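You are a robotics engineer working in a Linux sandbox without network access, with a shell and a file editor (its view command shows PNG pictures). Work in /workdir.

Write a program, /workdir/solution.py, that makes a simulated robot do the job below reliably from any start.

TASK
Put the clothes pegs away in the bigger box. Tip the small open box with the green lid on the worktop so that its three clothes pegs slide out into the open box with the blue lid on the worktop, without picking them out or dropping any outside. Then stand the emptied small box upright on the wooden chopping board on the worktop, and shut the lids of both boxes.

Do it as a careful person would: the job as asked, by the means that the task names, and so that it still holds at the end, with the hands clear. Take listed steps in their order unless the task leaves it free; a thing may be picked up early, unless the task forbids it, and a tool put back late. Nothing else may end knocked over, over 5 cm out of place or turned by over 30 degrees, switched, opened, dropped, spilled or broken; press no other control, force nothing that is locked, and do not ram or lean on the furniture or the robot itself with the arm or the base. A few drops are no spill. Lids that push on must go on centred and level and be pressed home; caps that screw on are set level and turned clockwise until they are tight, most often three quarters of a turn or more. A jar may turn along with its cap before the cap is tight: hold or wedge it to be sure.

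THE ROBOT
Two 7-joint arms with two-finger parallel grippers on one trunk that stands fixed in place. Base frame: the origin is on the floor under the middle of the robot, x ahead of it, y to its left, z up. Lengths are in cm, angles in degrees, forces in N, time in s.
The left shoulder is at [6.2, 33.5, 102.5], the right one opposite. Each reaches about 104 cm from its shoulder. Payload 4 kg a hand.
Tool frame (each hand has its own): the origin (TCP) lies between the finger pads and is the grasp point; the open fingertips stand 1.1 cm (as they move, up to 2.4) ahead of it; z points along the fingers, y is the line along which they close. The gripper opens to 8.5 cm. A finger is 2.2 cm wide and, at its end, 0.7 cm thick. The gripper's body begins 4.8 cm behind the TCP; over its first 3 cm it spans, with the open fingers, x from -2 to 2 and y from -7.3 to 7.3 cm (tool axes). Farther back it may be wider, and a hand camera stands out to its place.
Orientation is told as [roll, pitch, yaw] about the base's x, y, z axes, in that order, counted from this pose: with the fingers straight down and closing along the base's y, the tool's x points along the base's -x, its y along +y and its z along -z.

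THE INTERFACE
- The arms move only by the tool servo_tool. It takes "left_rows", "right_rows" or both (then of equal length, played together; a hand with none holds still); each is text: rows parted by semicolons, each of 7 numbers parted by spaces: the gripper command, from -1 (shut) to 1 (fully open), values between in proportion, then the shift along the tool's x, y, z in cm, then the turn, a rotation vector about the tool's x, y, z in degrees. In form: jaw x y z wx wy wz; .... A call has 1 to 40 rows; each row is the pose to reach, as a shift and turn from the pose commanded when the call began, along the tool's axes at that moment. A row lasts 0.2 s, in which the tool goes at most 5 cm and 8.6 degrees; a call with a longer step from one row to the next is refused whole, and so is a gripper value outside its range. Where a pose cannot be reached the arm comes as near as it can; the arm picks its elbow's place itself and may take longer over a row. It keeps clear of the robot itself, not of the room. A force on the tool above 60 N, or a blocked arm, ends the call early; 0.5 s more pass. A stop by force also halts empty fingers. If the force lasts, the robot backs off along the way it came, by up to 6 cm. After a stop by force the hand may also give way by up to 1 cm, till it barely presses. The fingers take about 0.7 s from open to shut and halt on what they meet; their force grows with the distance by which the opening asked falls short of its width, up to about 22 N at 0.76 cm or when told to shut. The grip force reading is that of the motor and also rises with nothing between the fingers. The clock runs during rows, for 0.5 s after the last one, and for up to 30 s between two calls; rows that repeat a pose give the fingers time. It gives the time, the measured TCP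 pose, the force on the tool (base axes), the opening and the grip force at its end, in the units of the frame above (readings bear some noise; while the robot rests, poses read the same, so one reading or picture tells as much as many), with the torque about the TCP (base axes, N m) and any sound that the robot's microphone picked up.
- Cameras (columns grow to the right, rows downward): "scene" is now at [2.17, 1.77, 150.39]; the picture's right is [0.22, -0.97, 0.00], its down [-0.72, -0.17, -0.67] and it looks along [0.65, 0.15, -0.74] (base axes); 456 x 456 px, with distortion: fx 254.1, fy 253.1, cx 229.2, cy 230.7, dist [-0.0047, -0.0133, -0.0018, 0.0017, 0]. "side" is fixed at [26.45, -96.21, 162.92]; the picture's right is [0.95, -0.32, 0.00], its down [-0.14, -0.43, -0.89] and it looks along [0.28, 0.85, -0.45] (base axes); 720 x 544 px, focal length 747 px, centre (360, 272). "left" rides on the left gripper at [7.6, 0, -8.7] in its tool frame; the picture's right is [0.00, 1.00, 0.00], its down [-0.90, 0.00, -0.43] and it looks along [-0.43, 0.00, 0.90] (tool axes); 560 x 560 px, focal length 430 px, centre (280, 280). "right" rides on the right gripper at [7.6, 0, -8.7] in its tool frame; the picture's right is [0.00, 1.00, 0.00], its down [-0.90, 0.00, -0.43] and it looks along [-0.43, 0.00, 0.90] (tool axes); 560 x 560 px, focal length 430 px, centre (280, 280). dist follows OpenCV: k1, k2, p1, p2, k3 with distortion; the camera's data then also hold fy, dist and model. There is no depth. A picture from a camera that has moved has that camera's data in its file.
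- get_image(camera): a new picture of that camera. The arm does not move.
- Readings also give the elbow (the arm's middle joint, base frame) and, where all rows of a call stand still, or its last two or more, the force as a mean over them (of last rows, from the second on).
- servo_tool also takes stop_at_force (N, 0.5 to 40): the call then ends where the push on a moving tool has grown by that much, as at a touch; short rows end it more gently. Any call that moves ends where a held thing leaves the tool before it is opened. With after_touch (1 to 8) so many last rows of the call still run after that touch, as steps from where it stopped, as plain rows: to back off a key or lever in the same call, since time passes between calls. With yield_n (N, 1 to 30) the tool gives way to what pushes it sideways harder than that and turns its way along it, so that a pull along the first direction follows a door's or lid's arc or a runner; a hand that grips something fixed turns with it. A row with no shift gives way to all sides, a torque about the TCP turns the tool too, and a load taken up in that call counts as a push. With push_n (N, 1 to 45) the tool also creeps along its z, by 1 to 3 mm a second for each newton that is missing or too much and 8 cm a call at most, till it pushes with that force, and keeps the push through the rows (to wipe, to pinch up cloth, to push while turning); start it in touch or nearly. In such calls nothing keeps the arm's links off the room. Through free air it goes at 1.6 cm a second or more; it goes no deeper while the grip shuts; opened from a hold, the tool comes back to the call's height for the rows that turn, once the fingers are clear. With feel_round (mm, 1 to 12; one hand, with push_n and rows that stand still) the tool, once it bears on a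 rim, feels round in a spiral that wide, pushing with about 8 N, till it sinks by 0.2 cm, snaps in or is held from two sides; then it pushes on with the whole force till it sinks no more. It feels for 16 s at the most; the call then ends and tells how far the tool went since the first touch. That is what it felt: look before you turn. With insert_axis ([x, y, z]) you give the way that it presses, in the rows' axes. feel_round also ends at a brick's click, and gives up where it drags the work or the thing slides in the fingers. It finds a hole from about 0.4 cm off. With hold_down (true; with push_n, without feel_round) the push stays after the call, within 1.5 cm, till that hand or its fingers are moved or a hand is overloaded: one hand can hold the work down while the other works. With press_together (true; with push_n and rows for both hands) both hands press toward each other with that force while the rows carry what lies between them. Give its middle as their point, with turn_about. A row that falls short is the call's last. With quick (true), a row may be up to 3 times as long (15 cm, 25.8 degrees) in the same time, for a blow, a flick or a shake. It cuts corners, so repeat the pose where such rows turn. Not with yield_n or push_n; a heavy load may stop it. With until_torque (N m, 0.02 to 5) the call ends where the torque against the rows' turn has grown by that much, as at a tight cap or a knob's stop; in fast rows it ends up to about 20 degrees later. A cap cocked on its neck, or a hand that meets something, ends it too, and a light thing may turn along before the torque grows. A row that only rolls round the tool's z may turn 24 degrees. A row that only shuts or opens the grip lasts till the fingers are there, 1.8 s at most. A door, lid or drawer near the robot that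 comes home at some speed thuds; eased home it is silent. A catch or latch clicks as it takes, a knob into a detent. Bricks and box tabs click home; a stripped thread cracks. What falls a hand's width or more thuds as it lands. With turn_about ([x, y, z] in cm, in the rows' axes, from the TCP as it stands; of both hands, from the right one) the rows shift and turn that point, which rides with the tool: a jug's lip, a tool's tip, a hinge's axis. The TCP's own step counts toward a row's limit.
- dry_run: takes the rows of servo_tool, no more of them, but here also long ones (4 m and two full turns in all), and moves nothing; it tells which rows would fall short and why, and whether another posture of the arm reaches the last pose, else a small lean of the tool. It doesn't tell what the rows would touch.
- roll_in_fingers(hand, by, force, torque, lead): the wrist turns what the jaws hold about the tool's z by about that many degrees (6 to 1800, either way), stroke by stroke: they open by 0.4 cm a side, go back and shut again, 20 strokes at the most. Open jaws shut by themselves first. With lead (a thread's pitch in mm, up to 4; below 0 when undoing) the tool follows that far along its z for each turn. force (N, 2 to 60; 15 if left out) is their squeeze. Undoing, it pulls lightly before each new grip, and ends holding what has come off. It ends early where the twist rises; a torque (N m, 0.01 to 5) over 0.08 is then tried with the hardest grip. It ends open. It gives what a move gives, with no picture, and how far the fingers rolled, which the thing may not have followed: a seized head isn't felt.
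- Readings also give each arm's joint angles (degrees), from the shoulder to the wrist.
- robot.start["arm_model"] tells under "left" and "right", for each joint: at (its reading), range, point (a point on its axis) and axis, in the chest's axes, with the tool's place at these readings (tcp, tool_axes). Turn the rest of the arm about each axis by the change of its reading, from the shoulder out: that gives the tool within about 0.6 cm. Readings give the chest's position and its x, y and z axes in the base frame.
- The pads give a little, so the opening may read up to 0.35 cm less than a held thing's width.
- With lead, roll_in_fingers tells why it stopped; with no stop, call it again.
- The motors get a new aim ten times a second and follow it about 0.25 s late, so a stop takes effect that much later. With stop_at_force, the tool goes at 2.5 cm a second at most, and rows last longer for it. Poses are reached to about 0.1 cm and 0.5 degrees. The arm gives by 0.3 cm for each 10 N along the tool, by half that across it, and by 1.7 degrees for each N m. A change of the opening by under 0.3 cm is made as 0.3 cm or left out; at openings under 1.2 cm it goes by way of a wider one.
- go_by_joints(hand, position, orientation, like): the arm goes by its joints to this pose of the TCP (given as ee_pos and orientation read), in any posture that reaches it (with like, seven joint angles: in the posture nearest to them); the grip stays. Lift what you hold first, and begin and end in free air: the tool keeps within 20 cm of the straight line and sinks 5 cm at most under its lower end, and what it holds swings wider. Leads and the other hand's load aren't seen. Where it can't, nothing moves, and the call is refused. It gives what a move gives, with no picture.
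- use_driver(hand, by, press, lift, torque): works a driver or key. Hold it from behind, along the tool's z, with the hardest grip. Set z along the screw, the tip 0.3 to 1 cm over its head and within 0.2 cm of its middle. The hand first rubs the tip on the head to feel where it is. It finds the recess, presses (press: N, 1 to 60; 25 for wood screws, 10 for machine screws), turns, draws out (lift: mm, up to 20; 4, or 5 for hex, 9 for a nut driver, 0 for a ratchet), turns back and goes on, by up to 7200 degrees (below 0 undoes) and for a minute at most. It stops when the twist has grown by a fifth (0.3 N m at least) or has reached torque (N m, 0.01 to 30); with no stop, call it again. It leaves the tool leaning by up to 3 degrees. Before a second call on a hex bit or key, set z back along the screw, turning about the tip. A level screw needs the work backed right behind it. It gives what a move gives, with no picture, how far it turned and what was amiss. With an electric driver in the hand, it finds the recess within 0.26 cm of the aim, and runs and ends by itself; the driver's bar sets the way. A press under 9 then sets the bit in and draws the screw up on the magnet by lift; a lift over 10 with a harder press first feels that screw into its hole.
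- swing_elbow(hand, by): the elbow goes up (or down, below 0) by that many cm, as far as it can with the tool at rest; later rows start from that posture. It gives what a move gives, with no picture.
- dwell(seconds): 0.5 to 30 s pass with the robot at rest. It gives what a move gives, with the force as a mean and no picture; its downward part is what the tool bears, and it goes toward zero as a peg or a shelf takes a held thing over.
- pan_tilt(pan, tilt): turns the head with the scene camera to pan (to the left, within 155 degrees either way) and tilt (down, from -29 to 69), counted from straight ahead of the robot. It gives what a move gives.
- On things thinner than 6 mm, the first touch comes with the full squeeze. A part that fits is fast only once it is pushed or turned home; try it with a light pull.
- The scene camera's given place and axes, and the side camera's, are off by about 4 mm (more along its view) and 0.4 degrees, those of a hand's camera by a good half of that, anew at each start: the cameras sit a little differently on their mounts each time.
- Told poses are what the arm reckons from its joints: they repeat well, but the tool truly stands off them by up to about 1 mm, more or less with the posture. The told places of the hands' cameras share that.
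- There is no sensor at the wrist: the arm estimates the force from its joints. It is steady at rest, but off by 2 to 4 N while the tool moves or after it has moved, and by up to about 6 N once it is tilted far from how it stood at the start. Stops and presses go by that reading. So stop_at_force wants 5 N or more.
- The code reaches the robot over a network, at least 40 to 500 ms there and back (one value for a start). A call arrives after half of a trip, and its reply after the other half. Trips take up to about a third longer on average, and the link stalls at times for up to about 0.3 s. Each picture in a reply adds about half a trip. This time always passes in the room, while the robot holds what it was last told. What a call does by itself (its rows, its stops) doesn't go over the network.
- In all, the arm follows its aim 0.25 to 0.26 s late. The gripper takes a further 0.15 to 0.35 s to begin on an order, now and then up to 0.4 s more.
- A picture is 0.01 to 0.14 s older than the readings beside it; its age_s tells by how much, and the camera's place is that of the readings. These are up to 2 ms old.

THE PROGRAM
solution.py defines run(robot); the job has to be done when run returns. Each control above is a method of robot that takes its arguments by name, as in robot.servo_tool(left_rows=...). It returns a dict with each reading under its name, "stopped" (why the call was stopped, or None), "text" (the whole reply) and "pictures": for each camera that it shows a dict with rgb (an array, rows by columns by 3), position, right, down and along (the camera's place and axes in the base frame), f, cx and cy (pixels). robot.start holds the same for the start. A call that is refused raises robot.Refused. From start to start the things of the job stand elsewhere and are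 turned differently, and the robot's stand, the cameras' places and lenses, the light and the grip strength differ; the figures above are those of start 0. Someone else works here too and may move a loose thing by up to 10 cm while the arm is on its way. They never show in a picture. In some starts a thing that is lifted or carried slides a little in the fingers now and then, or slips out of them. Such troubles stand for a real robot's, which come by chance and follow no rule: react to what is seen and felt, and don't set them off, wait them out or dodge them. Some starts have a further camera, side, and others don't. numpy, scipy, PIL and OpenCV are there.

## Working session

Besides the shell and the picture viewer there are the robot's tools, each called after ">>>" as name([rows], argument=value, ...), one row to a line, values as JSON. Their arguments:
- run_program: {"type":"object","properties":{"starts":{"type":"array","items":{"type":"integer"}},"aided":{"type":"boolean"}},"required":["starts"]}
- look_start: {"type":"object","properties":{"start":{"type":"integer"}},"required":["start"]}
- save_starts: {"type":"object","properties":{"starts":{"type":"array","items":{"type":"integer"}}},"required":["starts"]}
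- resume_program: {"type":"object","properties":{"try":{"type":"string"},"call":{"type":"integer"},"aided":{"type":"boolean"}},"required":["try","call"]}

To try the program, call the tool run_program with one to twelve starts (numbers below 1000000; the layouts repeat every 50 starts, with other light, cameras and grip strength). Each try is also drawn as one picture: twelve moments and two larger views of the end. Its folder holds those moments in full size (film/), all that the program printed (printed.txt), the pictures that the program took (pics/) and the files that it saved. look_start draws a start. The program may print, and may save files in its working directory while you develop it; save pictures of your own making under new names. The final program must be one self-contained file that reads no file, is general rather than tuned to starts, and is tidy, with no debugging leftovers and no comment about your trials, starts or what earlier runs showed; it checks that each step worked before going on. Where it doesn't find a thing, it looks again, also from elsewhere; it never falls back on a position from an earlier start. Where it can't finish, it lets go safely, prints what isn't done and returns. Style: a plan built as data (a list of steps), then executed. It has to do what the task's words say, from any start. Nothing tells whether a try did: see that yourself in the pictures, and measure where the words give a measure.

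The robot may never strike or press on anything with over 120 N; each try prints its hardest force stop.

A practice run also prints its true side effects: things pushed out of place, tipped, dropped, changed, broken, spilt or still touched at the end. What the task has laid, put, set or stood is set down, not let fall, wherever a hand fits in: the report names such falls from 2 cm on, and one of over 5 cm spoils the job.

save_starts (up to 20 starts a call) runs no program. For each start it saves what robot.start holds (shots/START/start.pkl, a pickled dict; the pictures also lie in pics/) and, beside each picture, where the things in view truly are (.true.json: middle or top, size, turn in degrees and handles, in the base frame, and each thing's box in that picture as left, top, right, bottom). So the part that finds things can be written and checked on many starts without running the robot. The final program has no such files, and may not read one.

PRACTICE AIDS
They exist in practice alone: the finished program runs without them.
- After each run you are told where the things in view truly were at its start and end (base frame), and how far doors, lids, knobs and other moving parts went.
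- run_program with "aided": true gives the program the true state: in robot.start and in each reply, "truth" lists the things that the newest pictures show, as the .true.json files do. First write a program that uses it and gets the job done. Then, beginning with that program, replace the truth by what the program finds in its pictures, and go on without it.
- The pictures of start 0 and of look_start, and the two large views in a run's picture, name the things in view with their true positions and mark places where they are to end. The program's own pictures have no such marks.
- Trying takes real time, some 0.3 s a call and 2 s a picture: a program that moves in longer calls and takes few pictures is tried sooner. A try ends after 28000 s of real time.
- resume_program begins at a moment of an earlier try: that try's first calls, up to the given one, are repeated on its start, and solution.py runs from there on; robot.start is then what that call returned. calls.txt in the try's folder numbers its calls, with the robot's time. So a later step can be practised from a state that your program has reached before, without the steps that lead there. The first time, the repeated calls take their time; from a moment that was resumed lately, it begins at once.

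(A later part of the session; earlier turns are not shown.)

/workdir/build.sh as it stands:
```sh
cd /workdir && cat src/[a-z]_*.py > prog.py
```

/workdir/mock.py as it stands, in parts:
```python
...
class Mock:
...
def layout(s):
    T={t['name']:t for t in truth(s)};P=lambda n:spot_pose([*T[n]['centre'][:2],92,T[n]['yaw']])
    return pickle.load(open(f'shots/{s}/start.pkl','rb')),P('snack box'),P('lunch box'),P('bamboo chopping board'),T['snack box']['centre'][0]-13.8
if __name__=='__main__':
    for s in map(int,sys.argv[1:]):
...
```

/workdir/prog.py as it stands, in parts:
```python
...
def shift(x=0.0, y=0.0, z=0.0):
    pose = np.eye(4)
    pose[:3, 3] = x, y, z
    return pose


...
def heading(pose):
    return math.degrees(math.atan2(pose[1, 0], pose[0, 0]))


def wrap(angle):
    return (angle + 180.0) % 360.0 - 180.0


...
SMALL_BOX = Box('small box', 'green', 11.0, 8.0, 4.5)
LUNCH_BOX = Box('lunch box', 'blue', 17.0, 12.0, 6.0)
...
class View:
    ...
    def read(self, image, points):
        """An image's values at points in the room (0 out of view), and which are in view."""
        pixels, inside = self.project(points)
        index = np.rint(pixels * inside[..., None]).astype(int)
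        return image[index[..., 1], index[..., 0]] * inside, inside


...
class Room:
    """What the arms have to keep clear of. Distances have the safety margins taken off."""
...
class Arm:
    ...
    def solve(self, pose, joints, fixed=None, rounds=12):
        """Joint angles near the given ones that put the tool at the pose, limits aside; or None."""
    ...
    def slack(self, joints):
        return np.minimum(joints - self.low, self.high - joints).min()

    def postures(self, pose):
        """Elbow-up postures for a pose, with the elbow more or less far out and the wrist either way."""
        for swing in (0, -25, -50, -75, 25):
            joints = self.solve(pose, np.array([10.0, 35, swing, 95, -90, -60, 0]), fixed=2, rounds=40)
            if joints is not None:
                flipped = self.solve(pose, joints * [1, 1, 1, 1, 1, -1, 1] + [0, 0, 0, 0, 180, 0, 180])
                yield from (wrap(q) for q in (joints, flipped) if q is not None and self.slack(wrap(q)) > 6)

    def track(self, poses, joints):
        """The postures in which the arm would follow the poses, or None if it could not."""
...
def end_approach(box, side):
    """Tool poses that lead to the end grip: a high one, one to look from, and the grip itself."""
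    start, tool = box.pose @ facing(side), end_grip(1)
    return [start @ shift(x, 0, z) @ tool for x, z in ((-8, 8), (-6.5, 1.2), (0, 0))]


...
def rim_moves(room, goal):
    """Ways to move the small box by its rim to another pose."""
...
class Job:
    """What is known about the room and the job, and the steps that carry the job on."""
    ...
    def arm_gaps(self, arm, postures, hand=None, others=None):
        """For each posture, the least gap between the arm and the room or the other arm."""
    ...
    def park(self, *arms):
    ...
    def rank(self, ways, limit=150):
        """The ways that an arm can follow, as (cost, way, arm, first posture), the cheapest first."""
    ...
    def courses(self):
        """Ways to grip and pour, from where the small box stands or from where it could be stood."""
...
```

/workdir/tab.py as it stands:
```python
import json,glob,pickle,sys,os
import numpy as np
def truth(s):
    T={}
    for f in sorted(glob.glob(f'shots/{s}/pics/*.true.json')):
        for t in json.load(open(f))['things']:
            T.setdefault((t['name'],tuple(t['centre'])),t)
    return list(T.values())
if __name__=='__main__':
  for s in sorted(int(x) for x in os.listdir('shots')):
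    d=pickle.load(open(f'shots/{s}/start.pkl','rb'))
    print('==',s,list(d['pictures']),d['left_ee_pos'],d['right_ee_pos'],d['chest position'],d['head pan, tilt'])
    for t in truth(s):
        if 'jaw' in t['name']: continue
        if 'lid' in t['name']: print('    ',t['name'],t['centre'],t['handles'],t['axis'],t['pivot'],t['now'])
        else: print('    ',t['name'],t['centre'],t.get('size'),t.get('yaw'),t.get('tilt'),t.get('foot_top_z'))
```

```bash
cd /workdir; cut -c1-230 runs/012_start0/log.txt
```

```text
[  0    0.0] STEP find the boxes and the board
[  1    2.2]    joints r [ 36.8 -20.3 123.8] [  4.8   2.7   1.   71.7 -20.6 105.9 126.2] dq 4 
[  2    4.4]    joints r [ 39.7 -27.1 127. ] [-25.9  -1.9   0.2  81.  -41.4 101.5 106. ] dq 2 
[  3    6.6]    joints r [ 42. -38. 133.] [-51.2  -7.2   4.5  91.1 -61.7  96.   86. ] dq 5 
[  4    8.9]    joints l [ 36.9  20.  123.8] [  0.7   3.4  -4.7  70.9 -19.7 106.1 125.1] dq 2 
[  5   11.1]    joints l [ 39.7  26.9 126.8] [-14.8  -2.3  10.1  81.5 -40.6 100.8 105.2] dq 14 
[  6   13.8]    joints l [ 42.   38.  133.1] [-53.9  -7.1   2.3  91.  -62.1  96.5  86.3] dq 3 
[  7   13.8]    pic 1 scene
[  8   13.8]    pic 2 right
[  9   13.8]    pic 3 left
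[ 10   13.8]    pic 4 side
[ 10   13.8]   board [59.4 32.4] 8 ([59.8, 32.5], -171.0) edge 43.5
[ 10   13.8]   locate True lunch [ 80.3 -10.5  92. ] 155.4 lid 114.9 ERR [-0.1 -0.2] -0.6 lid -0.1 tilt 0 0.3s
[ 10   13.8]   locate True small [56.7  4.9 92. ] -0.1 lid 114.5 ERR [-0.3 -0.1] -0.1 lid -0.5 tilt 0 0.2s
[ 10   13.8] STEP take the small box
[ 11   21.5]    joints l [ 45.1  28.6 125.8] [-25.3   5.6  -0.9  75.3 -41.1  99.3 104.4] dq 2 
[ 12   23.8]    joints l [ 47.7  17.2 120. ] [  5.3  18.3  -2.7  59.5 -19.6 102.3 122.8] dq 3 
[ 13   26.1]    joints l [ 46.7   1.  116. ] [ 36.9  30.9  -2.4  43.8   1.2 105.6 141.3] dq 2 
[ 14   27.6]    joints l [ 56.7   1.1 103.9] [ 30.9  43.   -3.   44.1   1.9  93.2 147. ] dq 3 
[ 15   29.8]    servo l 3 j-0.3 [ 56.6   1.1 104. ] err [-0. -0.  0.] F [ 0.3 -2.5  1.2] w 3.0 [ 30.9  42.9  -3.   44.4   1.9  93.  147. ] dq 0  
[ 15   29.8]   way move the small box by its rim left c1.8 yaw 180 pitch 90 0.3s
[ 16   29.8]    pic 5 scene
[ 17   29.8]    pic 6 right
[ 18   29.8]    pic 7 left
[ 19   29.8]    pic 8 side
[ 19   29.8]   locate True small [56.7  4.9 92. ] -0.0 lid 114.2 ERR [-0.3 -0.1] -0.0 lid -0.8 tilt 0 0.2s
[ 20   32.6]    servo l 2 j-0.3 [ 56.7   1.1 100.1] err [0.  0.  0.1] F [ 1.8 -2.9  0.9] w 3.0 [ 30.9  42.7  -3.4  51.8   2.6  85.4 146.6] dq 1  
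[ 21   34.6]    servo l 6 j-0.3 [56.7  0.9 97. ] err [-0.  -0.1 -0. ] F [ 1.6 -1.5  3. ] w 3.0 [ 30.5  43.8  -3.8  55.4   2.6  81.  146.4] dq 0 {'stop_at_force': 10} 
[ 22   36.5]    servo l 3 j-1.0 [56.7  0.9 97. ] err [0. 0. 0.] F [ 1.7 -1.6  3.3] w 0.27 [ 30.5  43.8  -3.8  55.4   2.6  81.  146.4] dq 0  
[ 23   44.7]    servo l 37 j-1.0 [57.5  9.9 99.9] err [-0.   0.1 -0.1] F [ 2.1 -2.9  0.3] w 0.27 [ 41.   39.4  35.5  63.4 -21.9  83.2  -9.4] dq 1  
[ 24   45.8]    servo l 2 j-1.0 [57.5  9.8 97.8] err [-0.  -0.1  0. ] F [ 2.6 -2.2  1.3] w 0.27 [ 41.3  40.2  35.1  65.9 -22.2  80.2  -9.5] dq 0  
[ 25   48.1]    servo l 8 j-1.0 [57.5  9.9 97. ] err [ 0.  -0.   0.2] F [ 0.1 -2.9  5. ] w 0.27 [ 41.4  40.3  34.8  67.3 -22.2  78.4  -8.7] dq 0 {'stop_at_force': 8} 
[ 26   50.3]    servo l 3 j-0.3 [57.5  9.9 97. ] err [-0.  0.  0.] F [ 1.  -2.7  1.8] w 3.0 [ 41.4  40.3  34.8  67.3 -22.1  78.4  -8.8] dq 0  
[ 27   51.8]    servo l 3 j-0.3 [ 57.5   9.9 103.8] err [-0.   0.1 -0.3] F [ 1.2 -1.9 -0.7] w 3.0 [ 39.9  38.3  34.7  57.8 -20.6  89.  -11. ] dq 1  
[ 28   51.8]    pic 9 scene
[ 29   51.8]    pic 10 right
[ 30   51.8]    pic 11 left
[ 31   51.8]    pic 12 side
[ 31   51.8]   locate True small [56.8  5.9 92. ] -179.8 lid 114.9 ERR [-0.4 -0.2] 0.2 lid -0.1 tilt 0 0.2s
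[ 31   51.8] STEP take the small box
[ 32   57.9]    joints l [ 49.   31.7 120.5] [  5.4  10.7  33.3  75.  -37.4  96.5  36.2] dq 0 
[ 33   61.2]    joints l [ 32.   38.  135.1] [-27.4 -16.9  33.1  92.  -54.5 103.7  83.4] dq 2 
[ 34   62.7]    joints l [ 42.1  38.  133. ] [-23.5  -8.7  26.9  91.6 -58.   91.6  83.7] dq 2 
[ 35   67.2]    joints r [ 33.8 -30.8 109.5] [-25.3   5.3 -18.8  94.8  -9.9  93.3  17. ] dq 3 
[ 36   71.6]    joints r [ 41.8 -29.9 106. ] [  8.4  17.4 -32.8  98.8  40.6  90.2 -50.4] dq 2 
[ 37   76.0]    joints r [ 45.9   5.8 112.2] [  37.7   29.4  -52.   102.8   91.8   86.6 -120.3] dq 3 
[ 38   77.8]    joints r [ 46.    5.8 102.2] [  41.7   39.7  -47.5  110.7   99.1   88.9 -136.4] dq 2 
[ 38   77.8]   way grip the small box right c4.2 yaw 0 pitch 23 0.1s
[ 39   77.8]    pic 13 scene
[ 40   77.8]    pic 14 right
[ 41   77.8]    pic 15 left
[ 42   77.8]    pic 16 side
[ 42   77.8]   locate True small [56.9  6.1 92. ] 180.0 lid 115.0 ERR [-0.3  0. ] -0.0 lid 0.0 tilt 0 0.3s
[ 43   81.2]    servo r 5 j1.0 [47.4  6.2 95.5] err [-0.1  0.1  0.1] F [-0.3 -0.6 -0.3] w 8.5 [  43.2   47.8  -42.8  112.1  105.4   88.8 -144.5] dq 1  
[ 44   81.2]    pic 17 right
[ 45   81.2]    pic 18 scene
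[ 45   81.2]   locate True small [56.9  6.1 92. ] -179.8 lid 115.1 ERR [-0.3 -0. ] 0.2 lid 0.1 tilt 0 0.1s
[ 46   82.9]    servo r 1 j1.0 [47.6  6.  95.5] err [ 0.1 -0.   0.1] F [-0.6 -0.7 -0.3] w 8.5 [  42.9   47.7  -42.8  112.3  105.5   88.6 -144.4] dq 0  
[ 47   86.6]    servo r 14 j1.0 [54.   6.  94.2] err [-0.  -0.  -0.1] F [ 0.3 -1.1  0.3] w 8.5 [  37.3   50.4  -40.4  107.4  111.6   83.2 -140.4] dq 0 {'stop_at_force': 12} 
[ 48   88.3]    servo r 3 j-1.0 [54.   6.  94.2] err [-0.  0.  0.] F [ 0.2 -1.1  0.2] w 8.0 [  37.3   50.4  -40.5  107.4  111.6   83.2 -140.5] dq 0  
[ 49   88.3]    pic 19 right
[ 49   88.3]   grip [-0.2  0.   0. ] [-0.   0.2 -0. ] [-0.4  0.   0.2] pegs [[57.3, 4.1, 92.9], [57.3, 6.1, 92.9], [57.3, 8.0, 92.9]]
[ 50   90.4]    servo r 4 j-1.0 [53.9  6.  96.7] err [-0. -0. -0.] F [ 0.5 -1.1 -1.2] w 8.0 [  36.6   47.4  -41.6  106.8  109.4   82.2 -137.4] dq 0  
[ 50   90.4] STEP tip the pegs into the lunch box
[ 51   90.4]    pic 20 right
[ 51   90.4]   grip [-0.2  0.   0. ] [-0.1  0.2  0. ] [-0.4 -0.1  0.1] pegs [[57.2, 4.1, 95.5], [57.3, 6.1, 95.5], [57.3, 8.0, 95.5]]
[ 52   96.4]    servo r 22 j-1.0 [ 75.8 -14.1 111.3] err [0.  0.1 0. ] F [ 1.1 -0.9  0.7] w 8.0 [  11.4   40.   -39.4   81.8  100.1   67.7 -106. ] dq 1  
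[ 52   96.4]   carry reach over the lunch box c4.1 (-1, -20) 0.0s
[ 53   96.4]    pic 21 scene
[ 54   96.4]    pic 22 right
[ 55   96.4]    pic 23 left
[ 56   96.4]    pic 24 side
[ 56   96.4]   grip [-0.2  0.  -0. ] [-0.   0.2  0. ] [-0.3  0.1  0.2] pegs [[78.2, -17.0, 110.1], [78.9, -15.2, 110.0], [79.6, -13.3, 110.0]]
[ 56   96.4]   locate True lunch [ 80.3 -10.4  92. ] 155.6 lid 115.0 ERR [-0.1 -0.1] -0.4 lid 0.0 tilt 0 0.2s
[ 57  102.8]    servo r 18 j-1.0 [ 77.1 -14.  105.2] err [-0. -0.  0.] F [ 0.5 -0.8  0.4] w 8.0 [ 25.9  57.5 -30.7  52.4  91.7  88.6 -20.7] dq 1  
[ 58  109.7]    servo r 31 j-1.0 [ 79.  -10.2 104.5] err [-0.   0.  -0.1] F [ 2.1 -3.   0.3] w 8.0 [ 31.8  62.5 -20.6  59.9 107.3  87.   14.9] dq 1  
[ 59  115.5]    servo r 24 j-1.0 [ 75.8 -14.  111.2] err [ 0.   0.1 -0. ] F [ 1.2 -2.3 -0.1] w 8.0 [  11.6   40.   -39.3   81.7   99.7   67.6 -105.8] dq 0  
[ 60  115.5]    pic 25 right
[ 60  115.5]   grip [-0.3  0.   0.1] [0.1 0.4 0. ] [-0.4  0.1  0.2] pegs [[86.2, -8.1, 93.5], [85.7, -9.3, 93.5], [85.1, -10.7, 93.5]]
[ 60  115.5]   peg share 0.000
[ 60  115.5] STEP stand the small box on the board
[ 61  115.5]    pic 26 right
[ 61  115.5]   grip [-0.3  0.   0.1] [0.2 0.5 0. ] [-0.4  0.1  0.2] pegs [[86.2, -8.1, 93.5], [85.7, -9.3, 93.5], [85.1, -10.7, 93.5]]
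[ 62  122.8]    servo r 27 j-1.0 [56.7 31.6 98.4] err [0.1 0.1 0.1] F [ 0.7 -2.3 -0.2] w 8.0 [  51.3   61.8  -39.7   63.7  111.3   68.  -107.1] dq 1  
[ 62  122.8]   carry reach over the board c0.0  0.0s
[ 63  122.8]    pic 27 scene
[ 64  122.8]    pic 28 right
[ 65  122.8]    pic 29 left
[ 66  122.8]    pic 30 side
[ 66  122.8]   board [59.2 32.6] 9 ([59.8, 32.5], -171.0) edge 43.5
[ 67  122.8]    pic 31 right
[ 67  122.8]   grip [-0.3  0.   0.1] [0.1 0.9 0. ] [-0.4 -0.1  0.2] pegs [[86.2, -8.1, 93.5], [85.7, -9.3, 93.5], [85.1, -10.7, 93.5]]
[ 68  126.1]    servo r 2 j-1.0 [56.6 31.6 96. ] err [ 0.1  0.  -0. ] F [ 0.7 -2.1  0.1] w 8.0 [  51.1   63.8  -39.9   64.6  113.5   68.5 -109.6] dq 1  
[ 69  128.2]    servo r 7 j-1.0 [56.6 31.6 95.5] err [0.  0.  0.5] F [ 0.6 -1.9  5.9] w 8.0 [  51.1   64.1  -39.6   65.   114.    68.4 -110.7] dq 0 {'stop_at_force': 8} 
[ 70  130.4]    servo r 3 j1.0 [56.6 31.6 95.5] err [0. 0. 0.] F [ 1.2 -1.2  0.8] w 8.5 [  51.1   64.1  -39.6   65.   113.9   68.3 -110.6] dq 0  
[ 71  133.2]    servo r 10 j1.0 [ 48.8  29.6 103. ] err [-0.1  0.  -0.5] F [ 1.5 -1.3 -0.3] w 8.5 [  53.8   53.9  -42.7   74.   107.6   76.  -110.8] dq 1  
[ 72  133.2]    pic 32 scene
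[ 73  133.2]    pic 33 right
[ 74  133.2]    pic 34 left
[ 75  133.2]    pic 35 side
[ 75  133.2]   locate True small [59.5 32.5 93.3] -165.1 lid 114.9 ERR [-0.3 -0. ] -0.1 lid -0.0 tilt 0 0.2s
[ 75  133.2] STEP shut the small box
[ 76  137.3]    joints r [ 50.   21.1 107.5] [  26.7   52.3  -72.6   97.4  122.3   79.5 -132.6] dq 2 
[ 77  139.5]    servo r 3 j-0.3 [ 50.   21.1 107.4] err [-0. -0. -0.] F [ 0.3 -1.3  0. ] w 2.96 [  26.8   52.3  -72.5   97.4  122.2   79.5 -132.6] dq 0  
[ 77  139.5]   way reach the green lid right c0.5 yaw 26 pitch 23 0.2s
[ 78  139.5]    pic 36 scene
[ 79  139.5]    pic 37 right
[ 80  139.5]    pic 38 left
[ 81  139.5]    pic 39 side
[ 81  139.5]   locate True small [59.4 32.4 93.3] -164.6 lid 115.1 ERR [-0.4 -0.1] 0.4 lid 0.2 tilt 0 0.2s
[ 82  142.3]    servo r 3 j-0.3 [ 54.1  23.  105.5] err [ 0.  0. -0.] F [ 1.1 -3.1  0.5] w 2.96 [  26.3   56.1  -69.9   92.   125.8   74.3 -130.6] dq 0  
[ 83  144.7]    servo r 7 j-0.3 [ 57.4  24.6 104. ] err [-0. -0.  0.] F [ 0.5 -1.9  1.7] w 2.96 [  26.6   59.6  -68.6   86.6  128.4   70.9 -128. ] dq 0 {'stop_at_force': 10} 
[ 84  146.6]    servo r 3 j-1.0 [ 57.4  24.6 104. ] err [-0. -0. -0.] F [ 0.5 -2.   1.9] w 0.55 [  26.6   59.6  -68.6   86.6  128.3   70.9 -128. ] dq 0  
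[ 85  151.9]    servo r 23 j-1.0 [ 55.2  32.7 101.9] err [ 0.   0.  -0.1] F [ 2.  -2.8  2. ] w 0.55 [ 67.6  77.2 -40.9  24.3 116.1  87.8 -37.5] dq 2  
[ 86  153.7]    servo r 3 j-0.6 [ 55.2  32.7 101.9] err [0. 0. 0.] F [ 1.9 -2.1  1.2] w 1.87 [ 67.   76.5 -41.   26.3 116.1  87.7 -38.4] dq 2  
[ 87  155.3]    servo r 4 j-0.6 [ 49.5  33.3 103.4] err [0.  0.  0.1] F [ 1.1 -2.4  0.8] w 1.87 [ 70.5  74.6 -43.1  29.3 116.9  94.  -39.8] dq 2  
[ 88  155.3]    pic 40 scene
[ 89  155.3]    pic 41 right
[ 90  155.3]    pic 42 left
[ 91  155.3]    pic 43 side
[ 91  155.3]   locate True small [59.3 32.7 93.3] -162.7 lid 35.9 ERR [-0.5  0.2] 1.3 lid 1.4 tilt 0 0.6s
[ 92  161.3]    joints r [ 60.3  38.6 120.2] [ 57.2  57.5 -30.4  44.3 117.   56.  -48.7] dq 3 
[ 93  164.1]    joints r [ 63.2  34.2 128.5] [ 41.2  41.8 -25.9  59.7 122.4  21.1 -55.7] dq 2 
[ 94  166.9]    joints r [ 60.6  20.6 127. ] [ 28.3  24.7 -13.3  74.9 124.1 -17.3 -65.2] dq 1 
[ 95  169.7]    joints r [ 50.1   2.3 122.3] [ 13.1   8.1  -5.   90.6 126.3 -53.5 -73. ] dq 1 
[ 96  172.5]    joints r [ 30.5 -11.5 121.1] [  0.7  -8.5   6.1 105.4 129.6 -90.6 -82.1] dq 2 
[ 97  174.7]    joints r [ 42. -38. 133.] [-23.4  -8.7  27.   91.4 122.  -91.9 -96.3] dq 2 
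[ 98  176.8]    joints l [ 57.3  34.  112.9] [  1.8  15.9  24.2  80.2 -33.1  75.4  71.8] dq 1 
[ 99  178.8]    servo l 3 j-1.0 [ 57.2  34.  112.9] err [-0. -0.  0.] F [ 0.5 -1.5  1. ] w 0.0 [  1.8  15.8  24.2  80.3 -33.1  75.3  71.8] dq 0  
[ 99  178.8]   way reach the green lid left c0.0 yaw -45 pitch 62 0.9s
[100  178.8]    pic 44 scene
[101  178.8]    pic 45 right
[102  178.8]    pic 46 left
[103  178.8]    pic 47 side
[103  178.8]   locate True small [59.7 32.5 93.3] -164.2 lid 35.6 ERR [-0.1 -0. ] -0.2 lid 1.1 tilt 0 0.2s
[104  182.3]    servo l 5 j-1.0 [ 59.4  32.2 106.5] err [-0.   0.1 -0. ] F [ 0.  -1.3  2.7] w 0.0 [  2.8  19.7  22.   86.9 -35.6  65.2  74.8] dq 1  
[105  184.5]    servo l 7 j-1.0 [ 58.5  35.3 101.8] err [-0. -0. -0.] F [ 1.5 -2.9  2.4] w 0.0 [ -1.6  21.7  21.1  92.8 -38.4  60.4  83.4] dq 1  
[106  187.5]    servo l 12 j-1.0 [ 58.5  35.5 101. ] err [ 0.1 -0.1  0.9] F [ 1.9 -1.3  3.1] w 0.0 [ -0.6  22.   22.6  94.1 -39.8  59.1  84.8] dq 2 {'stop_at_force': 9} stopped in row 11 (left hand): the force on the tool changed 
[107  188.8]    servo l 3 j-1.0 [ 57.4  36.5 107.6] err [-0.  0. -0.] F [ 0.7 -2.7 -1.1] w 0.0 [ -1.2  17.9  23.7  87.2 -35.4  68.5  79. ] dq 1  
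[108  191.0]    joints l [ 42.   38.  133.1] [-24.2  -8.7  26.3  91.5 -58.   91.8  83.7] dq 2 
[109  191.0]    pic 48 scene
[110  191.0]    pic 49 right
[111  191.0]    pic 50 left
[112  191.0]    pic 51 side
[112  191.0]   locate True small [59.7 32.5 93.3] -163.9 lid -0.4 ERR [-0.1  0. ] 0.1 lid -0.4 tilt 0 0.5s
[112  191.0] STEP shut the lunch box
[113  191.0]    pic 52 scene
[114  191.0]    pic 53 right
[115  191.0]    pic 54 left
[116  191.0]    pic 55 side
[116  191.0]   locate True lunch [ 80.3 -10.6  92. ] 155.4 lid 114.8 ERR [-0.1 -0.3] -0.6 lid -0.2 tilt 0 0.6s
[117  198.6]    joints r [ 55.8 -18.1 150.2] [ -6.2  -3.4   7.4  89.1  85.6 -58.6 -89.1] dq 7 
[118  201.4]    joints r [ 56.8   1.1 154. ] [ 13.    1.5 -12.3  87.3  48.8 -23.4 -80. ] dq 13 
[119  204.1]    joints r [ 38.5  24.3 137.3] [ 49.7   6.1 -12.7  85.7  15.8  10.  -75.8] dq 2 
[120  207.4]    joints r [ 69.4 -24.5 114.1] [ 26.7  18.5  22.6  81.2  -3.1  41.5 -76.1] dq 2 
[121  209.9]    servo r 3 j-1.0 [ 69.4 -24.7 114.1] err [-0.  -0.1  0. ] F [ 0.8 -0.5  0.1] w 0.0 [ 26.5  18.5  22.6  81.2  -3.2  41.5 -75.9] dq 0  
[121  209.9]   way reach the blue lid right c1.0 yaw 0 pitch 50 0.7s
[122  209.9]    pic 56 scene
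[123  209.9]    pic 57 right
[124  209.9]    pic 58 left
[125  209.9]    pic 59 side
[125  209.9]   locate True lunch [ 80.5 -10.5  92. ] 155.3 lid 115.1 ERR [ 0.1 -0.2] -0.7 lid 0.1 tilt 0 0.2s
[126  213.2]    servo r 5 j-1.0 [ 72.8 -24.6 108.1] err [-0.   0.1 -0. ] F [ 0.  -0.3  0.8] w 0.0 [ 23.5  25.1  20.8  82.2  -6.4  34.5 -73.8] dq 0  
[127  221.0]    servo r 35 j-1.0 [ 81.1  -6.7 102.2] err [ 0.  -0.  -0.1] F [ 0.7 -0.4  1.5] w 0.0 [ 36.6  47.2  27.   55.2  -6.2  43.3 -91.1] dq 2  
[128  224.7]    servo r 15 j-1.0 [ 81.2  -6.5 100.8] err [ 0.  -0.   0.7] F [-1.1 -1.   6.7] w 0.0 [ 37.   47.8  27.2  57.2  -6.2  40.3 -91.6] dq 0 {'stop_at_force': 9}  heard: click
[129  226.1]    servo r 3 j-1.0 [ 79.2  -6.4 106.4] err [-0.   0.1 -0.6] F [ 0.4 -0.4  0. ] w 0.0 [ 38.1  43.5  28.   54.6  -5.3  47.5 -91.3] dq 0  
[130  229.4]    joints r [ 76.3  -5.9 117.5] [ 32.   24.8  12.8  86.3  23.7   2.8 -95.1] dq 3 
[131  232.6]    joints r [ 46.1   9.  122.8] [  24.6    5.9   -4.1  118.2   58.9  -41.8 -104.5] dq 1 
[132  235.1]    joints r [ 52.2 -13.1 134.3] [   2.9   -1.6   13.9  105.2   90.1  -66.6 -100. ] dq 4 
[133  237.6]    joints r [ 42. -38. 133.] [-22.7  -8.8  27.7  91.8 121.8 -91.7 -96. ] dq 3 
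[134  237.6]    pic 60 scene
[135  237.6]    pic 61 right
[136  237.6]    pic 62 left
[137  237.6]    pic 63 side
[137  237.6]   locate True lunch [ 80.3 -10.4  92. ] 155.7 lid 0.2 ERR [-0.1 -0.2] -0.3 lid 0.2 tilt 0 0.6s
[137  237.6] SETBACK the blue lid has not shut
[137  237.6] STEP shut the lunch box
[138  237.6]    pic 64 scene
[139  237.6]    pic 65 right
[140  237.6]    pic 66 left
[141  237.6]    pic 67 side
[141  237.6]   locate True lunch [ 80.3 -10.4  92. ] 155.6 lid 0.1 ERR [-0.1 -0.2] -0.4 lid 0.1 tilt 0 0.5s
[142  244.4]    joints l [ 56.   22.3 117.2] [  7.1   8.5  14.4  85.4 -34.4  66.9  53.8] dq 3 
[143  246.8]    joints l [ 56.3  -8.8 106.1] [ 43.9  25.7   9.4  79.8 -12.2  42.7  25.1] dq 1 
[144  249.6]    joints l [ 77.6  -5.8 109.8] [ 40.6  48.   25.6  38.6 -11.1  56.8 -11.9] dq 1 
[144  249.6]   way reach the blue lid left c0.3 yaw -15 pitch 50 0.5s
[145  249.6]    pic 68 scene
[146  249.6]    pic 69 right
[147  249.6]    pic 70 left
[148  249.6]    pic 71 side
[148  249.6]   locate True lunch [ 80.3 -10.4  92. ] 155.6 lid 0.1 ERR [-0.1 -0.2] -0.4 lid 0.1 tilt 0 0.3s
[149  253.0]    servo l 5 j-1.0 [ 80.7  -6.6 104.1] err [-0.   0.   0.1] F [ 1.4 -1.1  4. ] w 0.0 [ 38.6  54.2  24.5  36.3 -11.9  52.7 -12. ] dq 0  
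[150  254.3]    servo l 2 j-1.0 [ 80.9  -6.2 101.8] err [-0.  -0.1 -0. ] F [ 2.2 -2.4  1.6] w 0.0 [ 38.7  54.2  24.   40.5 -12.   48.4 -11.4] dq 0  
[151  257.6]    servo l 12 j-1.0 [ 81.   -6.  101.1] err [ 0.  -0.1  1. ] F [ 1.6 -3.5  3.7] w 0.0 [ 38.7  53.8  23.5  42.9 -12.1  45.8 -10.9] dq 1 {'stop_at_force': 9} stopped in row 12 (left hand): the force on the tool changed 
[152  258.9]    servo l 3 j-1.0 [ 79.1  -5.5 107.3] err [-0.   0.1 -0.1] F [ 2.3 -2.2  1.2] w 0.0 [ 38.8  49.8  23.7  39.2 -11.   53.9 -11.2] dq 1  
[153  261.2]    joints l [ 56.9   1.  100.7] [ 31.6  38.1   3.1  59.5  -6.   77.1 -18.3] dq 0 
[154  263.3]    joints l [ 32.4  10.2 104.8] [ 24.7  26.6 -16.4  79.2  -1.8 100.9 -24.6] dq 0 
[155  267.0]    joints l [ 39.7  20.1 115.2] [ -3.    9.1   1.5  85.3 -29.8  96.4  29.3] dq 3 
[156  270.9]    joints l [ 42.   38.  133.1] [-27.1  -8.3  24.3  91.4 -58.8  92.6  84.1] dq 1 
[157  270.9]    pic 72 scene
[158  270.9]    pic 73 right
[159  270.9]    pic 74 left
[160  270.9]    pic 75 side
[160  270.9]   locate True lunch [ 80.3 -10.4  92. ] 155.7 lid 0.1 ERR [-0.1 -0.2] -0.3 lid 0.1 tilt 0 0.5s
[160  270.9] STEP take the hands away and check
[161  270.9]    pic 76 scene
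[162  270.9]    pic 77 right
[163  270.9]    pic 78 left
[164  270.9]    pic 79 side
[164  270.9]   board [59.4 32.4] 9 ([59.8, 32.5], -171.0) edge 43.5
[164  270.9]   locate True small [59.7 32.5 93.3] -163.9 lid -0.5 ERR [-0.1  0. ] 0.1 lid -0.5 tilt 0 0.5s
[164  270.9]   locate True lunch [ 80.3 -10.4  92. ] 155.7 lid 0.1 ERR [-0.1 -0.2] -0.3 lid 0.1 tilt 0 0.5s
[164  270.9] END
```

View /workdir/runs/012_start0/film.png

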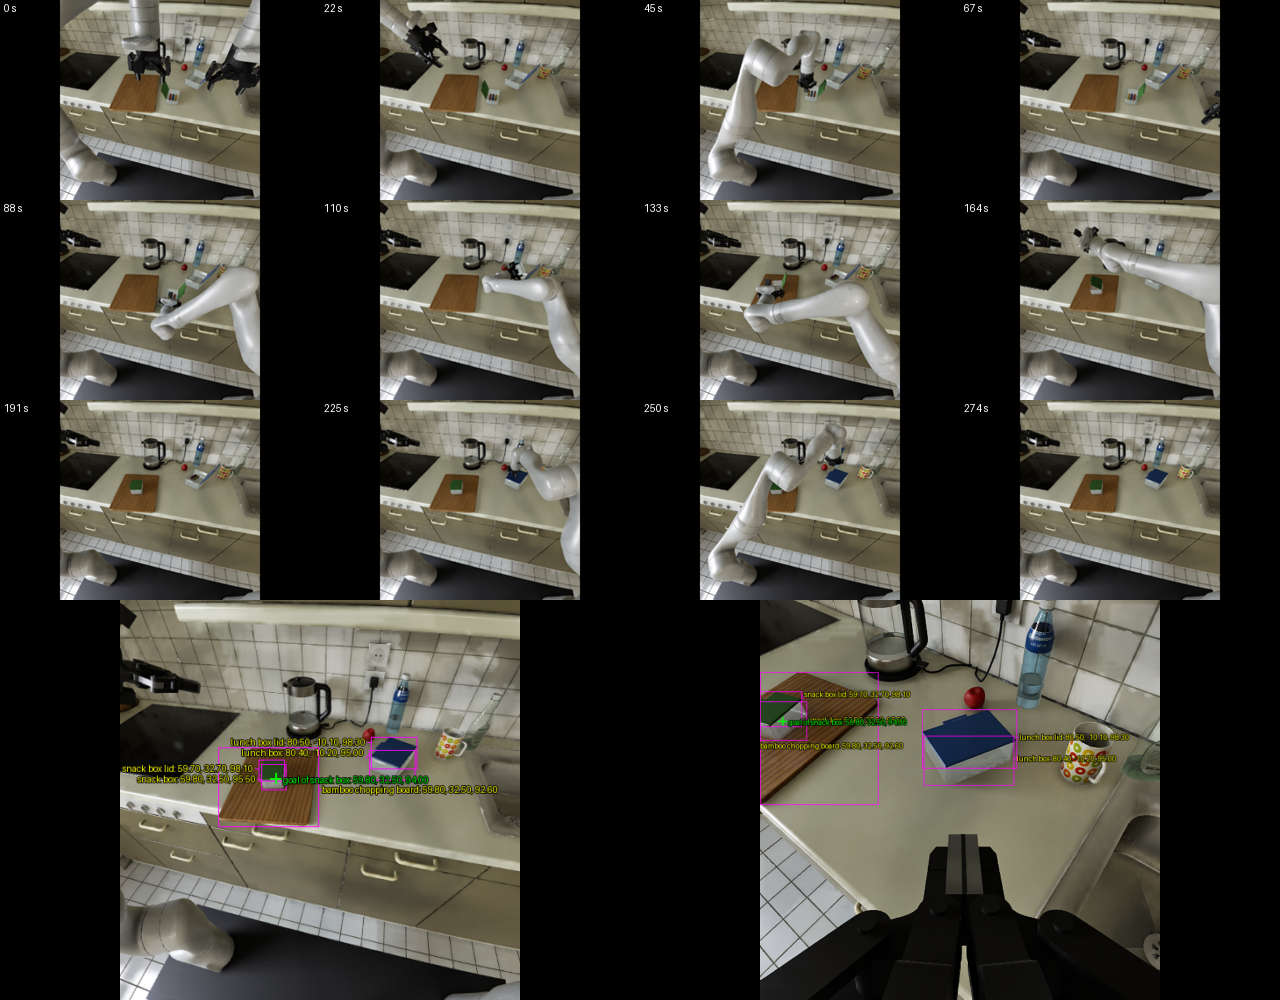

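```bash
cd /workdir; cat > mall.sh <<'E'
cd /workdir; sh build.sh
export OMP_NUM_THREADS=1 OPENBLAS_NUM_THREADS=1
python3 mock.py $(seq 0 2 39) > /tmp/m0.txt 2>&1 &
python3 mock.py $(seq 1 2 39) > /tmp/m1.txt 2>&1
wait
python3 - <<'P'
import re
t=open('/tmp/m0.txt').read()+open('/tmp/m1.txt').read()
b=re.split(r'\n(?=\d)',t)
for x in sorted(b,key=lambda x:int(x.split()[0]) if x[0].isdigit() else 99): print(x.rstrip()[:420])
P
E
time timeout 570 sh mall.sh
```

```text
0 7s n72 move:l c1.8 y180 p90 h4 | grip:r c4.2 y-0 p23 h6 | POUR (-1, -20) c4.2 z7.6 s20 | put 0.0 | green:r c0.5 y26 p23 h1 | green:l c0.0 y-45 p62 h6 | blue:r c1.0 y0 p50 h4
1 6s n77 move:r c1.4 y180 p90 h4 | grip:l c4.1 y35 p23 h11 | POUR (-1, -10) c4.1 z7.6 s20 | put 1.2 | green:r c0.5 y86 p23 h9 | green:l c0.0 y-45 p62 h5 | blue:r c0.0 y45 p62 h1
2 27s n7 
     take the small box: no arm can move the small box by its rim
     Not done: take the small box; tip the pegs into the lunch box; stand the small box on the board; shut the small box; shut the lunch box; take the hands away and check.
3 29s n6 
     take the small box: no arm can move the small box by its rim
     Not done: take the small box; tip the pegs into the lunch box; stand the small box on the board; shut the small box; shut the lunch box; take the hands away and check.
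4 6s n60 grip:r c9.1 y0 p23 h7 | POUR (1, 30) c9.1 z9.5 s30 | put 0.3 | green:l c1.2 y-6 p52 h7 | green:l c0.0 y60 p62 h2 | blue:r c0.5 y15 p50 h3
5 9s n71 move:r c0.0 y180 p90 h4 | grip:r c4.7 y0 p23 h5 | POUR (1, -50) c18.3 z17.9 s30 | put 0.0 | green:l c1.2 y-21 p52 h7 | green:l c0.0 y45 p62 h2 | blue:r c0.0 y75 p76 h2
6 29s n6 
     take the small box: no arm can move the small box by its rim
     Not done: take the small box; tip the pegs into the lunch box; stand the small box on the board; shut the small box; shut the lunch box; take the hands away and check.
7 7s n80 move:r c1.8 y180 p90 h3 | grip:l c4.2 y-0 p23 h10 | POUR (-1, -20) c4.2 z7.6 s20 | put 0.9 | green:r c0.8 y80 p36 h10 | green:l c0.0 y-30 p62 h5 | blue:r c0.7 y30 p50 h2
8 8s n76 move:r c1.8 y180 p90 h3 | grip:l c4.3 y-0 p23 h10 | POUR (-1, -30) c4.3 z7.6 s20 | put 0.9 | green:r c0.8 y80 p36 h10 | green:l c0.0 y-45 p62 h6 | blue:r c0.1 y45 p62 h1
9 5s n67 grip:r c4.5 y0 p23 h7 | POUR (1, -20) c4.5 z6.9 s30 | put 0.0 | green:l c1.2 y-21 p52 h6 | green:l c0.0 y60 p62 h2 | blue:l c0.8 y-45 p50 h6
10 25s n7 
     take the small box: no arm can move the small box by its rim
     Not done: take the small box; tip the pegs into the lunch box; stand the small box on the board; shut the small box; shut the lunch box; take the hands away and check.
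11 25s n5 
     take the small box: no arm can move the small box by its rim
     Not done: take the small box; tip the pegs into the lunch box; stand the small box on the board; shut the small box; shut the lunch box; take the hands away and check.
12 28s n6 
     take the small box: no arm can move the small box by its rim
     Not done: take the small box; tip the pegs into the lunch box; stand the small box on the board; shut the small box; shut the lunch box; take the hands away and check.
13 6s n48 grip:r c6.7 y0 p23 h7 | POUR (1, -30) c6.7 z7.7 s20 | put 0.0 | green:l c1.2 y-21 p52 h5 | green:l c0.0 y60 p62 h2
     shut the lunch box: no arm can reach the blue lid
     Not done: shut the lunch box; take the hands away and check.
14 5s n54 grip:r c7.5 y0 p23 h6 | POUR (1, -70) c7.5 z7.8 s20 | put 0.6 | green:r c0.5 y34 p23 h2 | green:l c0.0 y-15 p62 h4 | blue:r c3.0 y-30 p62 h2
15 5s n81 move:r c0.4 y180 p90 h3 | grip:r c6.1 y-35 p23 h6 | POUR (1, -30) c6.1 z9.1 s10 | put 0.0 | green:l c1.2 y-21 p52 h8 | green:l c0.0 y60 p62 h2 | blue:l c4.3 y-45 p32 h5
   mock: short right [ 49.3  50.4 -11.1  64.7 -85.    5.7 117.3]
   mock: short right [ 49.3  50.4 -11.1  64.7 -85.    5.7 117.3]
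   mock: short right [ 49.3  50.4 -11.1  64.7 -85.    5.7 117.3]
   mock: short right [ 49.3  50.4 -11.1  64.7 
16 9s n6 
     take the small box: no arm can tip the small box over the lunch box
     Not done: find the boxes and the board; take the small box; tip the pegs into the lunch box; stand the small box on the board; shut the small box; shut the lunch box; take the hands away and check.
17 7s n104 move:r c1.4 y180 p90 h4 | grip:l c4.7 y35 p23 h11 | POUR (-1, -70) c5.7 z8.3 s30 | put 1.2 | green:r c0.5 y86 p23 h10 | green:r c0.5 y86 p23 h1 | green:r c0.5 y86 p23 h1 | green:r c0.5 y86 p23 h1 | green:r c0.5 y86 p23 h1 | green:r c0.5 y86 p23 h1
     shut the small box: the right arm stopped short (out of reach)
     Not done: shut the small box; shut the lunch box; take the hands away and check.
18 22s n5 
     take the small box: no arm can move the small box by its rim
     Not done: take the small box; tip the pegs into the lunch box; stand the small box on the board; shut the small box; shut the lunch box; take the hands away and check.
19 19s n6 
     take the small box: no arm can move the small box by its rim
     Not done: take the small box; tip the pegs into the lunch box; stand the small box on the board; shut the small box; shut the lunch box; take the hands away and check.
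20 29s n6 
     take the small box: no arm can move the small box by its rim
     Not done: take the small box; tip the pegs into the lunch box; stand the small box on the board; shut the small box; shut the lunch box; take the hands away and check.
21 7s n67 grip:l c5.7 y0 p23 h6 | POUR (1, -80) c5.7 z6.9 s30 | put 0.9 | green:r c0.8 y40 p36 h9 | green:l c0.0 y-60 p62 h4 | blue:r c8.2 y-30 p32 h5
22 43s n6 
     take the small box: no arm can move the small box by its rim
     Not done: take the small box; tip the pegs into the lunch box; stand the small box on the board; shut the small box; shut the lunch box; take the hands away and check.
23 7s n65 grip:r c4.3 y0 p23 h7 | POUR (1, 20) c4.8 z7.5 s30 | put 0.0 | green:l c1.2 y-21 p52 h8 | green:l c0.0 y75 p62 h2 | blue:r c0.0 y-15 p62 h3
24 11s n85 move:r c1.4 y180 p90 h4 | grip:l c5.1 y35 p23 h11 | POUR (-1, -90) c5.1 z7.6 s20 | put 0.9 | green:r c0.8 y80 p36 h10 | green:l c0.0 y-60 p62 h7 | blue:r c0.0 y15 p62 h4
25 5s n63 grip:l c7.0 y0 p23 h4 | POUR (1, -50) c7.0 z7.7 s20 | put 0.6 | green:r c0.5 y34 p23 h10 | green:l c0.1 y-30 p62 h4 | blue:r c4.8 y-60 p50 h3
26 17s n6 
     take the small box: no arm can move the small box by its rim
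     Not done: take the small box; tip the pegs into the lunch box; stand the small box on the board; shut the small box; shut the lunch box; take the hands away and check.
27 31s n7 
     take the small box: no arm can move the small box by its rim
     Not done: take the small box; tip the pegs into the lunch box; stand the small box on the board; shut the small box; shut the lunch box; take the hands away and check.
28 5s n61 grip:l c6.9 y0 p23 h4 | POUR (1, -30) c6.9 z7.7 s20 | put 0.9 | green:r c0.5 y49 p23 h10 | green:l c0.0 y-60 p62 h5 | blue:r c5.0 y30 p40 h2
29 5s n65 grip:l c7.2 y0 p23 h6 | POUR (1, -60) c7.2 z7.8 s20 | put 0.6 | green:r c0.5 y34 p23 h10 | green:l c0.0 y-30 p76 h5 | blue:r c2.5 y30 p40 h3
30 8s n69 move:l c1.8 y180 p90 h4 | grip:r c5.4 y-0 p23 h6 | POUR (-1, -40) c5.4 z7.0 s30 | put 0.6 | green:r c0.5 y56 p23 h3 | green:l c0.0 y-30 p62 h6 | blue:r c0.1 y45 p62 h1
31 6s n54 grip:r c5.0 y0 p23 h4 | POUR (1, -90) c13.5 z16.7 s20 | put 0.3 | green:l c1.2 y-6 p52 h6 | green:l c0.0 y60 p62 h2 | blue:r c0.0 y30 p76 h1
32 7s n56 grip:r c5.5 y0 p23 h6 | POUR (1, 40) c5.5 z9.1 s10 | put 0.6 | green:r c0.5 y34 p23 h1 | green:l c0.0 y-75 p62 h4 | blue:r c0.7 y0 p50 h4
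33 7s n61 grip:l c7.5 y0 p23 h6 | POUR (1, -90) c7.5 z7.8 s20 | put 0.9 | green:r c0.5 y49 p23 h10 | green:l c0.0 y-60 p62 h3 | blue:r c0.0 y45 p62 h1
34 27s n6 
     take the small box: no arm can move the small box by its rim
     Not done: take the small box; tip the pegs into the lunch box; stand the small box on the board; shut the small box; shut the lunch box; take the hands away and check.
35 32s n6 
     take the small box: no arm can move the small box by its rim
     Not done: take the small box; tip the pegs into the lunch box; stand the small box on the board; shut the small box; shut the lunch box; take the hands away and check.
36 5s n56 grip:r c4.7 y0 p23 h5 | POUR (1, -60) c4.7 z7.6 s20 | put 0.3 | green:l c1.2 y-6 p52 h6 | green:l c0.0 y60 p62 h2 | blue:l c3.0 y-60 p32 h3
37 11s n70 move:l c1.8 y180 p90 h4 | grip:r c4.5 y-0 p23 h7 | POUR (-1, -30) c4.5 z6.6 s30 | put 0.3 | green:l c1.2 y66 p52 h7 | green:l c0.0 y-45 p62 h3 | blue:r c0.1 y60 p62 h1
38 4s n29 grip:l c7.5 y0 p23 h6 | POUR (1, -90) c7.5 z7.8 s20 | put 1.2
     shut the small box: no arm can reach the green lid
     Not done: shut the small box; shut the lunch box; take the hands away and check.
39 14s n75 move:l c1.8 y180 p90 h4 | grip:r c4.8 y-0 p23 h10 | POUR (-1, -60) c4.8 z6.5 s30 | put 0.0 | green:l c1.2 y51 p52 h7 | green:l c0.0 y-30 p62 h3 | blue:r c0.1 y15 p62 h2
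real	5m20.724s
user	9m17.099s
sys	0m1.167s
```

```bash
cd /workdir; cat > dbg.py <<'E'
from mock import *
def setup(s):
    d,S,L,B,E=layout(s)
    r=Mock(d);job=Job(r);r.job=job;job.room=Room(E,B,replace(SMALL_BOX,pose=S),replace(LUNCH_BOX,pose=L))
    job.park(*job.arms.values());return job
def why(job,w):
    for a in job.arms.values():
        for q in a.postures(w.poses[0]):
            k=next((k for k in range(2,len(w.poses)+1) if a.track(w.poses[:k],q) is None),None)
            tr=a.track(w.poses[:k-1] if k else w.poses,q)
            if abs(q[2]+25)<1: print('     ',a.name,q,k,len(w.poses),tr[-1],round(job.arm_gaps(a,tr).min(),1))
if __name__=='__main__':
  for s in map(int,sys.argv[1:]):
    job=setup(s);room=job.room
    rk=job.rank(job.courses());w=rk[0][1];print(s,round(rk[0][0],1),rk[0][2].name,w.detail[0],room.small.position,w.detail[1][:3,3],round(heading(w.detail[1])),'best direct',[round(r[0],1) for r in rk if r[1].detail[1] is None][:1])
    ws=list(rim_moves(room,w.detail[1]));print('   n',len(ws))
    for x in ws[:1]: why(job,x)
E
python3 dbg.py 2 3 6 10 11 12 18 19 20 22 26 27 34 35
```

```text
2 12.7 right -1 [47. -5. 92.] [47.2 -6.  92. ] 145 best direct []
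   n 4
      right [ 14.7  25.6 -25.   77.2  10.7  79.5 -39.5] None 9 [  8.4  41.5 -57.8  64.3  34.1  90.4  86.9] -0.8
      left [  35.8   42.3  -25.    48.7 -163.5  -91.7  125.6] 5 9 [  36.8   43.9  -16.9   51.3 -168.3  -86.1   93.8] 1.5
      left [ 35.8  42.3 -25.   48.7  16.5  91.7 -54.4] 7 9 [  39.    40.3   -1.7   56.3    1.1   83.4 -149.2] 0.6
3 15.7 right 1 [47.  0. 92.] [50.2  0.  92. ] 0 best direct []
   n 0
6 11.1 right -1 [52.  0. 92.] [52.2  0.  92. ] 145 best direct []
   n 4
      right [  20.1   35.6  -25.    60.9 -165.7  -86.2  138.2] 4 9 [  19.6   36.6  -24.8   66.7 -165.3  -79.6  137.4] 1.6
      right [ 20.1  35.6 -25.   60.9  14.3  86.2 -41.8] None 9 [ 21.4  50.8 -52.3  41.3  38.4  99.3  91.7] -0.8
      left [  29.2   42.9  -25.    47.6 -163.3  -92.2  132.6] 5 9 [  30.1   44.7  -17.    49.8 -168.1  -86.9  100.8] 1.5
      left [ 29.2  43.  -25.   47.3  16.8  92.4 -47.3] 7 9 [  31.5   41.4   -2.    54.3    1.3   84.3 -141.9] 0.6
10 10.4 left -1 [47.  0. 92.] [50.2  0.  92. ] 180 best direct []
   n 0
11 10.9 right -1 [47.  0. 92.] [50.2  0.  92. ] 180 best direct []
   n 0
12 10.5 left 1 [47.  0. 92.] [50.2  0.  92. ] 0 best direct []
   n 0
18 9.9 right 1 [47.  5. 92.] [50.2  6.  92. ] 0 best direct []
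   n 0
19 9.0 left -1 [52.  0. 92.] [49.2  9.  92. ] -145 best direct []
   n 0
20 9.7 right -1 [47.  5. 92.] [50.2  6.  92. ] 180 best direct []
   n 0
22 17.8 right -1 [52.  5. 92.] [49.2  6.  92. ] 180 best direct []
   n 0
26 9.3 left 1 [57.  0. 92.] [57.2  0.  92. ] 35 best direct []
   n 0
27 10.4 left 1 [47.  0. 92.] [50.2  0.  92. ] 0 best direct []
   n 0
34 10.4 right -1 [57.  0. 92.] [57.2  3.  92. ] 180 best direct []
   n 0
35 10.5 right 1 [47.  5. 92.] [50.2  3.  92. ] 0 best direct []
   n 0
```

```bash
cd /workdir; cat > dbg2.py <<'E'
from dbg import *
job=setup(12);room=job.room
a=job.arms['right'];print(a.low,a.high)
for y in (-5,0,5):
  for x in (47,52):
    box=replace(room.small,pose=shift(x,y,92));job.room=replace(room,small=box,lunch=None)
    ap=end_approach(box,1)
    for a in job.arms.values():
        for sw in (25,0,-25,-50,-75):
            q=a.solve(ap[0], np.array([10.0, 35, sw, 95, -90, -60, 0]), fixed=2, rounds=40)
            if q is None: continue
            for fl in (0,1):
                qq=wrap(q if not fl else a.solve(ap[0], q * [1, 1, 1, 1, 1, -1, 1] + [0, 0, 0, 0, 180, 0, 180]))
                tr=a.track(ap,qq)
                if fl==0 and y==0: print(x,y,a.name,sw,qq,round(a.slack(qq)),None if tr is None else (tr[-1],round(job.arm_gaps(a,tr).min(),1)))
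E
python3 dbg2.py
```

```text
[-175. -126. -175.    2. -175. -117. -175.] [175. 126. 175. 145. 175. 117. 175.]
47 0 right 25 [ 106.3   24.2   25.   126.  -103.1  -58.7   36.3] 19 (array([ 94.4,  38.8,  28.8, 127. , -83. , -45.9,  15.9]), np.float64(-3.8))
47 0 right 0 [  87.    23.2    0.   125.3 -100.   -69.    33.9] 20 (array([ 77.6,  36.4,   5.5, 126.4, -81.8, -60. ,  18.2]), np.float64(-1.6))
47 0 right -25 [ 67.9  25.8 -25.  124.6 -97.1 -79.8  32.2] 20 (array([ 60.3,  38.2, -18.1, 125.8, -79.9, -74. ,  20.5]), np.float64(-1.6))
47 0 right -50 [ 50.8  33.2 -50.  124.1 -93.5 -94.3  30.7] 21 (array([ 44.7,  45. , -41.1, 125.2, -76.8, -90. ,  23.7]), np.float64(-1.6))
47 0 right -75 [  39.6   49.3  -75.   123.8  -88.1 -117.7   29.8] -1 (array([  32.5,   58.9,  -64.3,  124.8,  -70.7, -111.6,   29.6]), np.float64(-1.6))
47 0 left 25 [ 106.3   24.2   25.   126.  -103.1  -58.7   36.3] 19 (array([ 94.4,  38.8,  28.8, 127.1, -83. , -45.9,  15.9]), np.float64(-3.9))
47 0 left 0 [  87.    23.2    0.   125.3 -100.   -69.    33.9] 20 (array([ 77.6,  36.3,   5.5, 126.4, -81.8, -60. ,  18.1]), np.float64(-1.6))
47 0 left -25 [ 67.9  25.7 -25.  124.7 -97.1 -79.8  32.2] 20 (array([ 60.3,  38.2, -18.1, 125.8, -79.9, -74. ,  20.5]), np.float64(-1.6))
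47 0 left -50 [ 50.8  33.1 -50.  124.1 -93.5 -94.3  30.7] 21 (array([ 44.7,  45. , -41.1, 125.2, -76.8, -90. ,  23.7]), np.float64(-1.6))
47 0 left -75 [  39.6   49.3  -75.   123.8  -88.1 -117.7   29.8] -1 (array([  32.5,   58.9,  -64.2,  124.9,  -70.7, -111.6,   29.6]), np.float64(-1.6))
52 0 right 25 [ 97.6  24.8  25.  124.9 -96.  -54.   36.1] 20 (array([ 85.8,  39.5,  27.7, 123.8, -75.8, -44. ,  15.4]), np.float64(-2.0))
52 0 right 0 [ 78.4  23.7   0.  124.3 -93.2 -64.6  35. ] 21 (array([ 69.5,  37.3,   4.9, 123.2, -75.4, -57.6,  19.8]), np.float64(1.5))
52 0 right -25 [ 59.4  26.3 -25.  123.6 -90.4 -75.6  34.6] 21 (array([ 52.6,  39.2, -18.5, 122.5, -73.7, -71.2,  23.9]), np.float64(3.4))
52 0 right -50 [ 42.6  33.8 -50.  123.  -86.7 -90.5  34.8] 22 (array([ 37.3,  46. , -41.2, 122. , -70.3, -86.7,  28.9]), np.float64(3.4))
52 0 right -75 [  31.4   49.9  -75.   122.7  -80.1 -113.8   37.1] 3 (array([  25.5,   59.6,  -64. ,  121.6,  -63.4, -107. ,   37.1]), np.float64(3.4))
52 0 left 25 [ 97.6  24.8  25.  124.9 -95.9 -54.   36.1] 20 (array([ 85.8,  39.5,  27.7, 123.8, -75.7, -44. ,  15.4]), np.float64(-2.1))
52 0 left 0 [ 78.4  23.7   0.  124.3 -93.2 -64.6  35. ] 21 (array([ 69.5,  37.3,   4.9, 123.2, -75.4, -57.6,  19.8]), np.float64(1.5))
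52 0 left -25 [ 59.4  26.3 -25.  123.6 -90.4 -75.6  34.6] 21 (array([ 52.5,  39.2, -18.5, 122.6, -73.7, -71.2,  23.9]), np.float64(3.4))
52 0 left -50 [ 42.5  33.8 -50.  123.1 -86.7 -90.5  34.8] 22 (array([ 37.3,  45.9, -41.2, 122. , -70.3, -86.7,  28.8]), np.float64(3.4))
52 0 left -75 [  31.3   49.9  -75.   122.8  -80.1 -113.8   37.1] 3 (array([  25.5,   59.5,  -64. ,  121.7,  -63.4, -107. ,   37.1]), np.float64(3.4))
```

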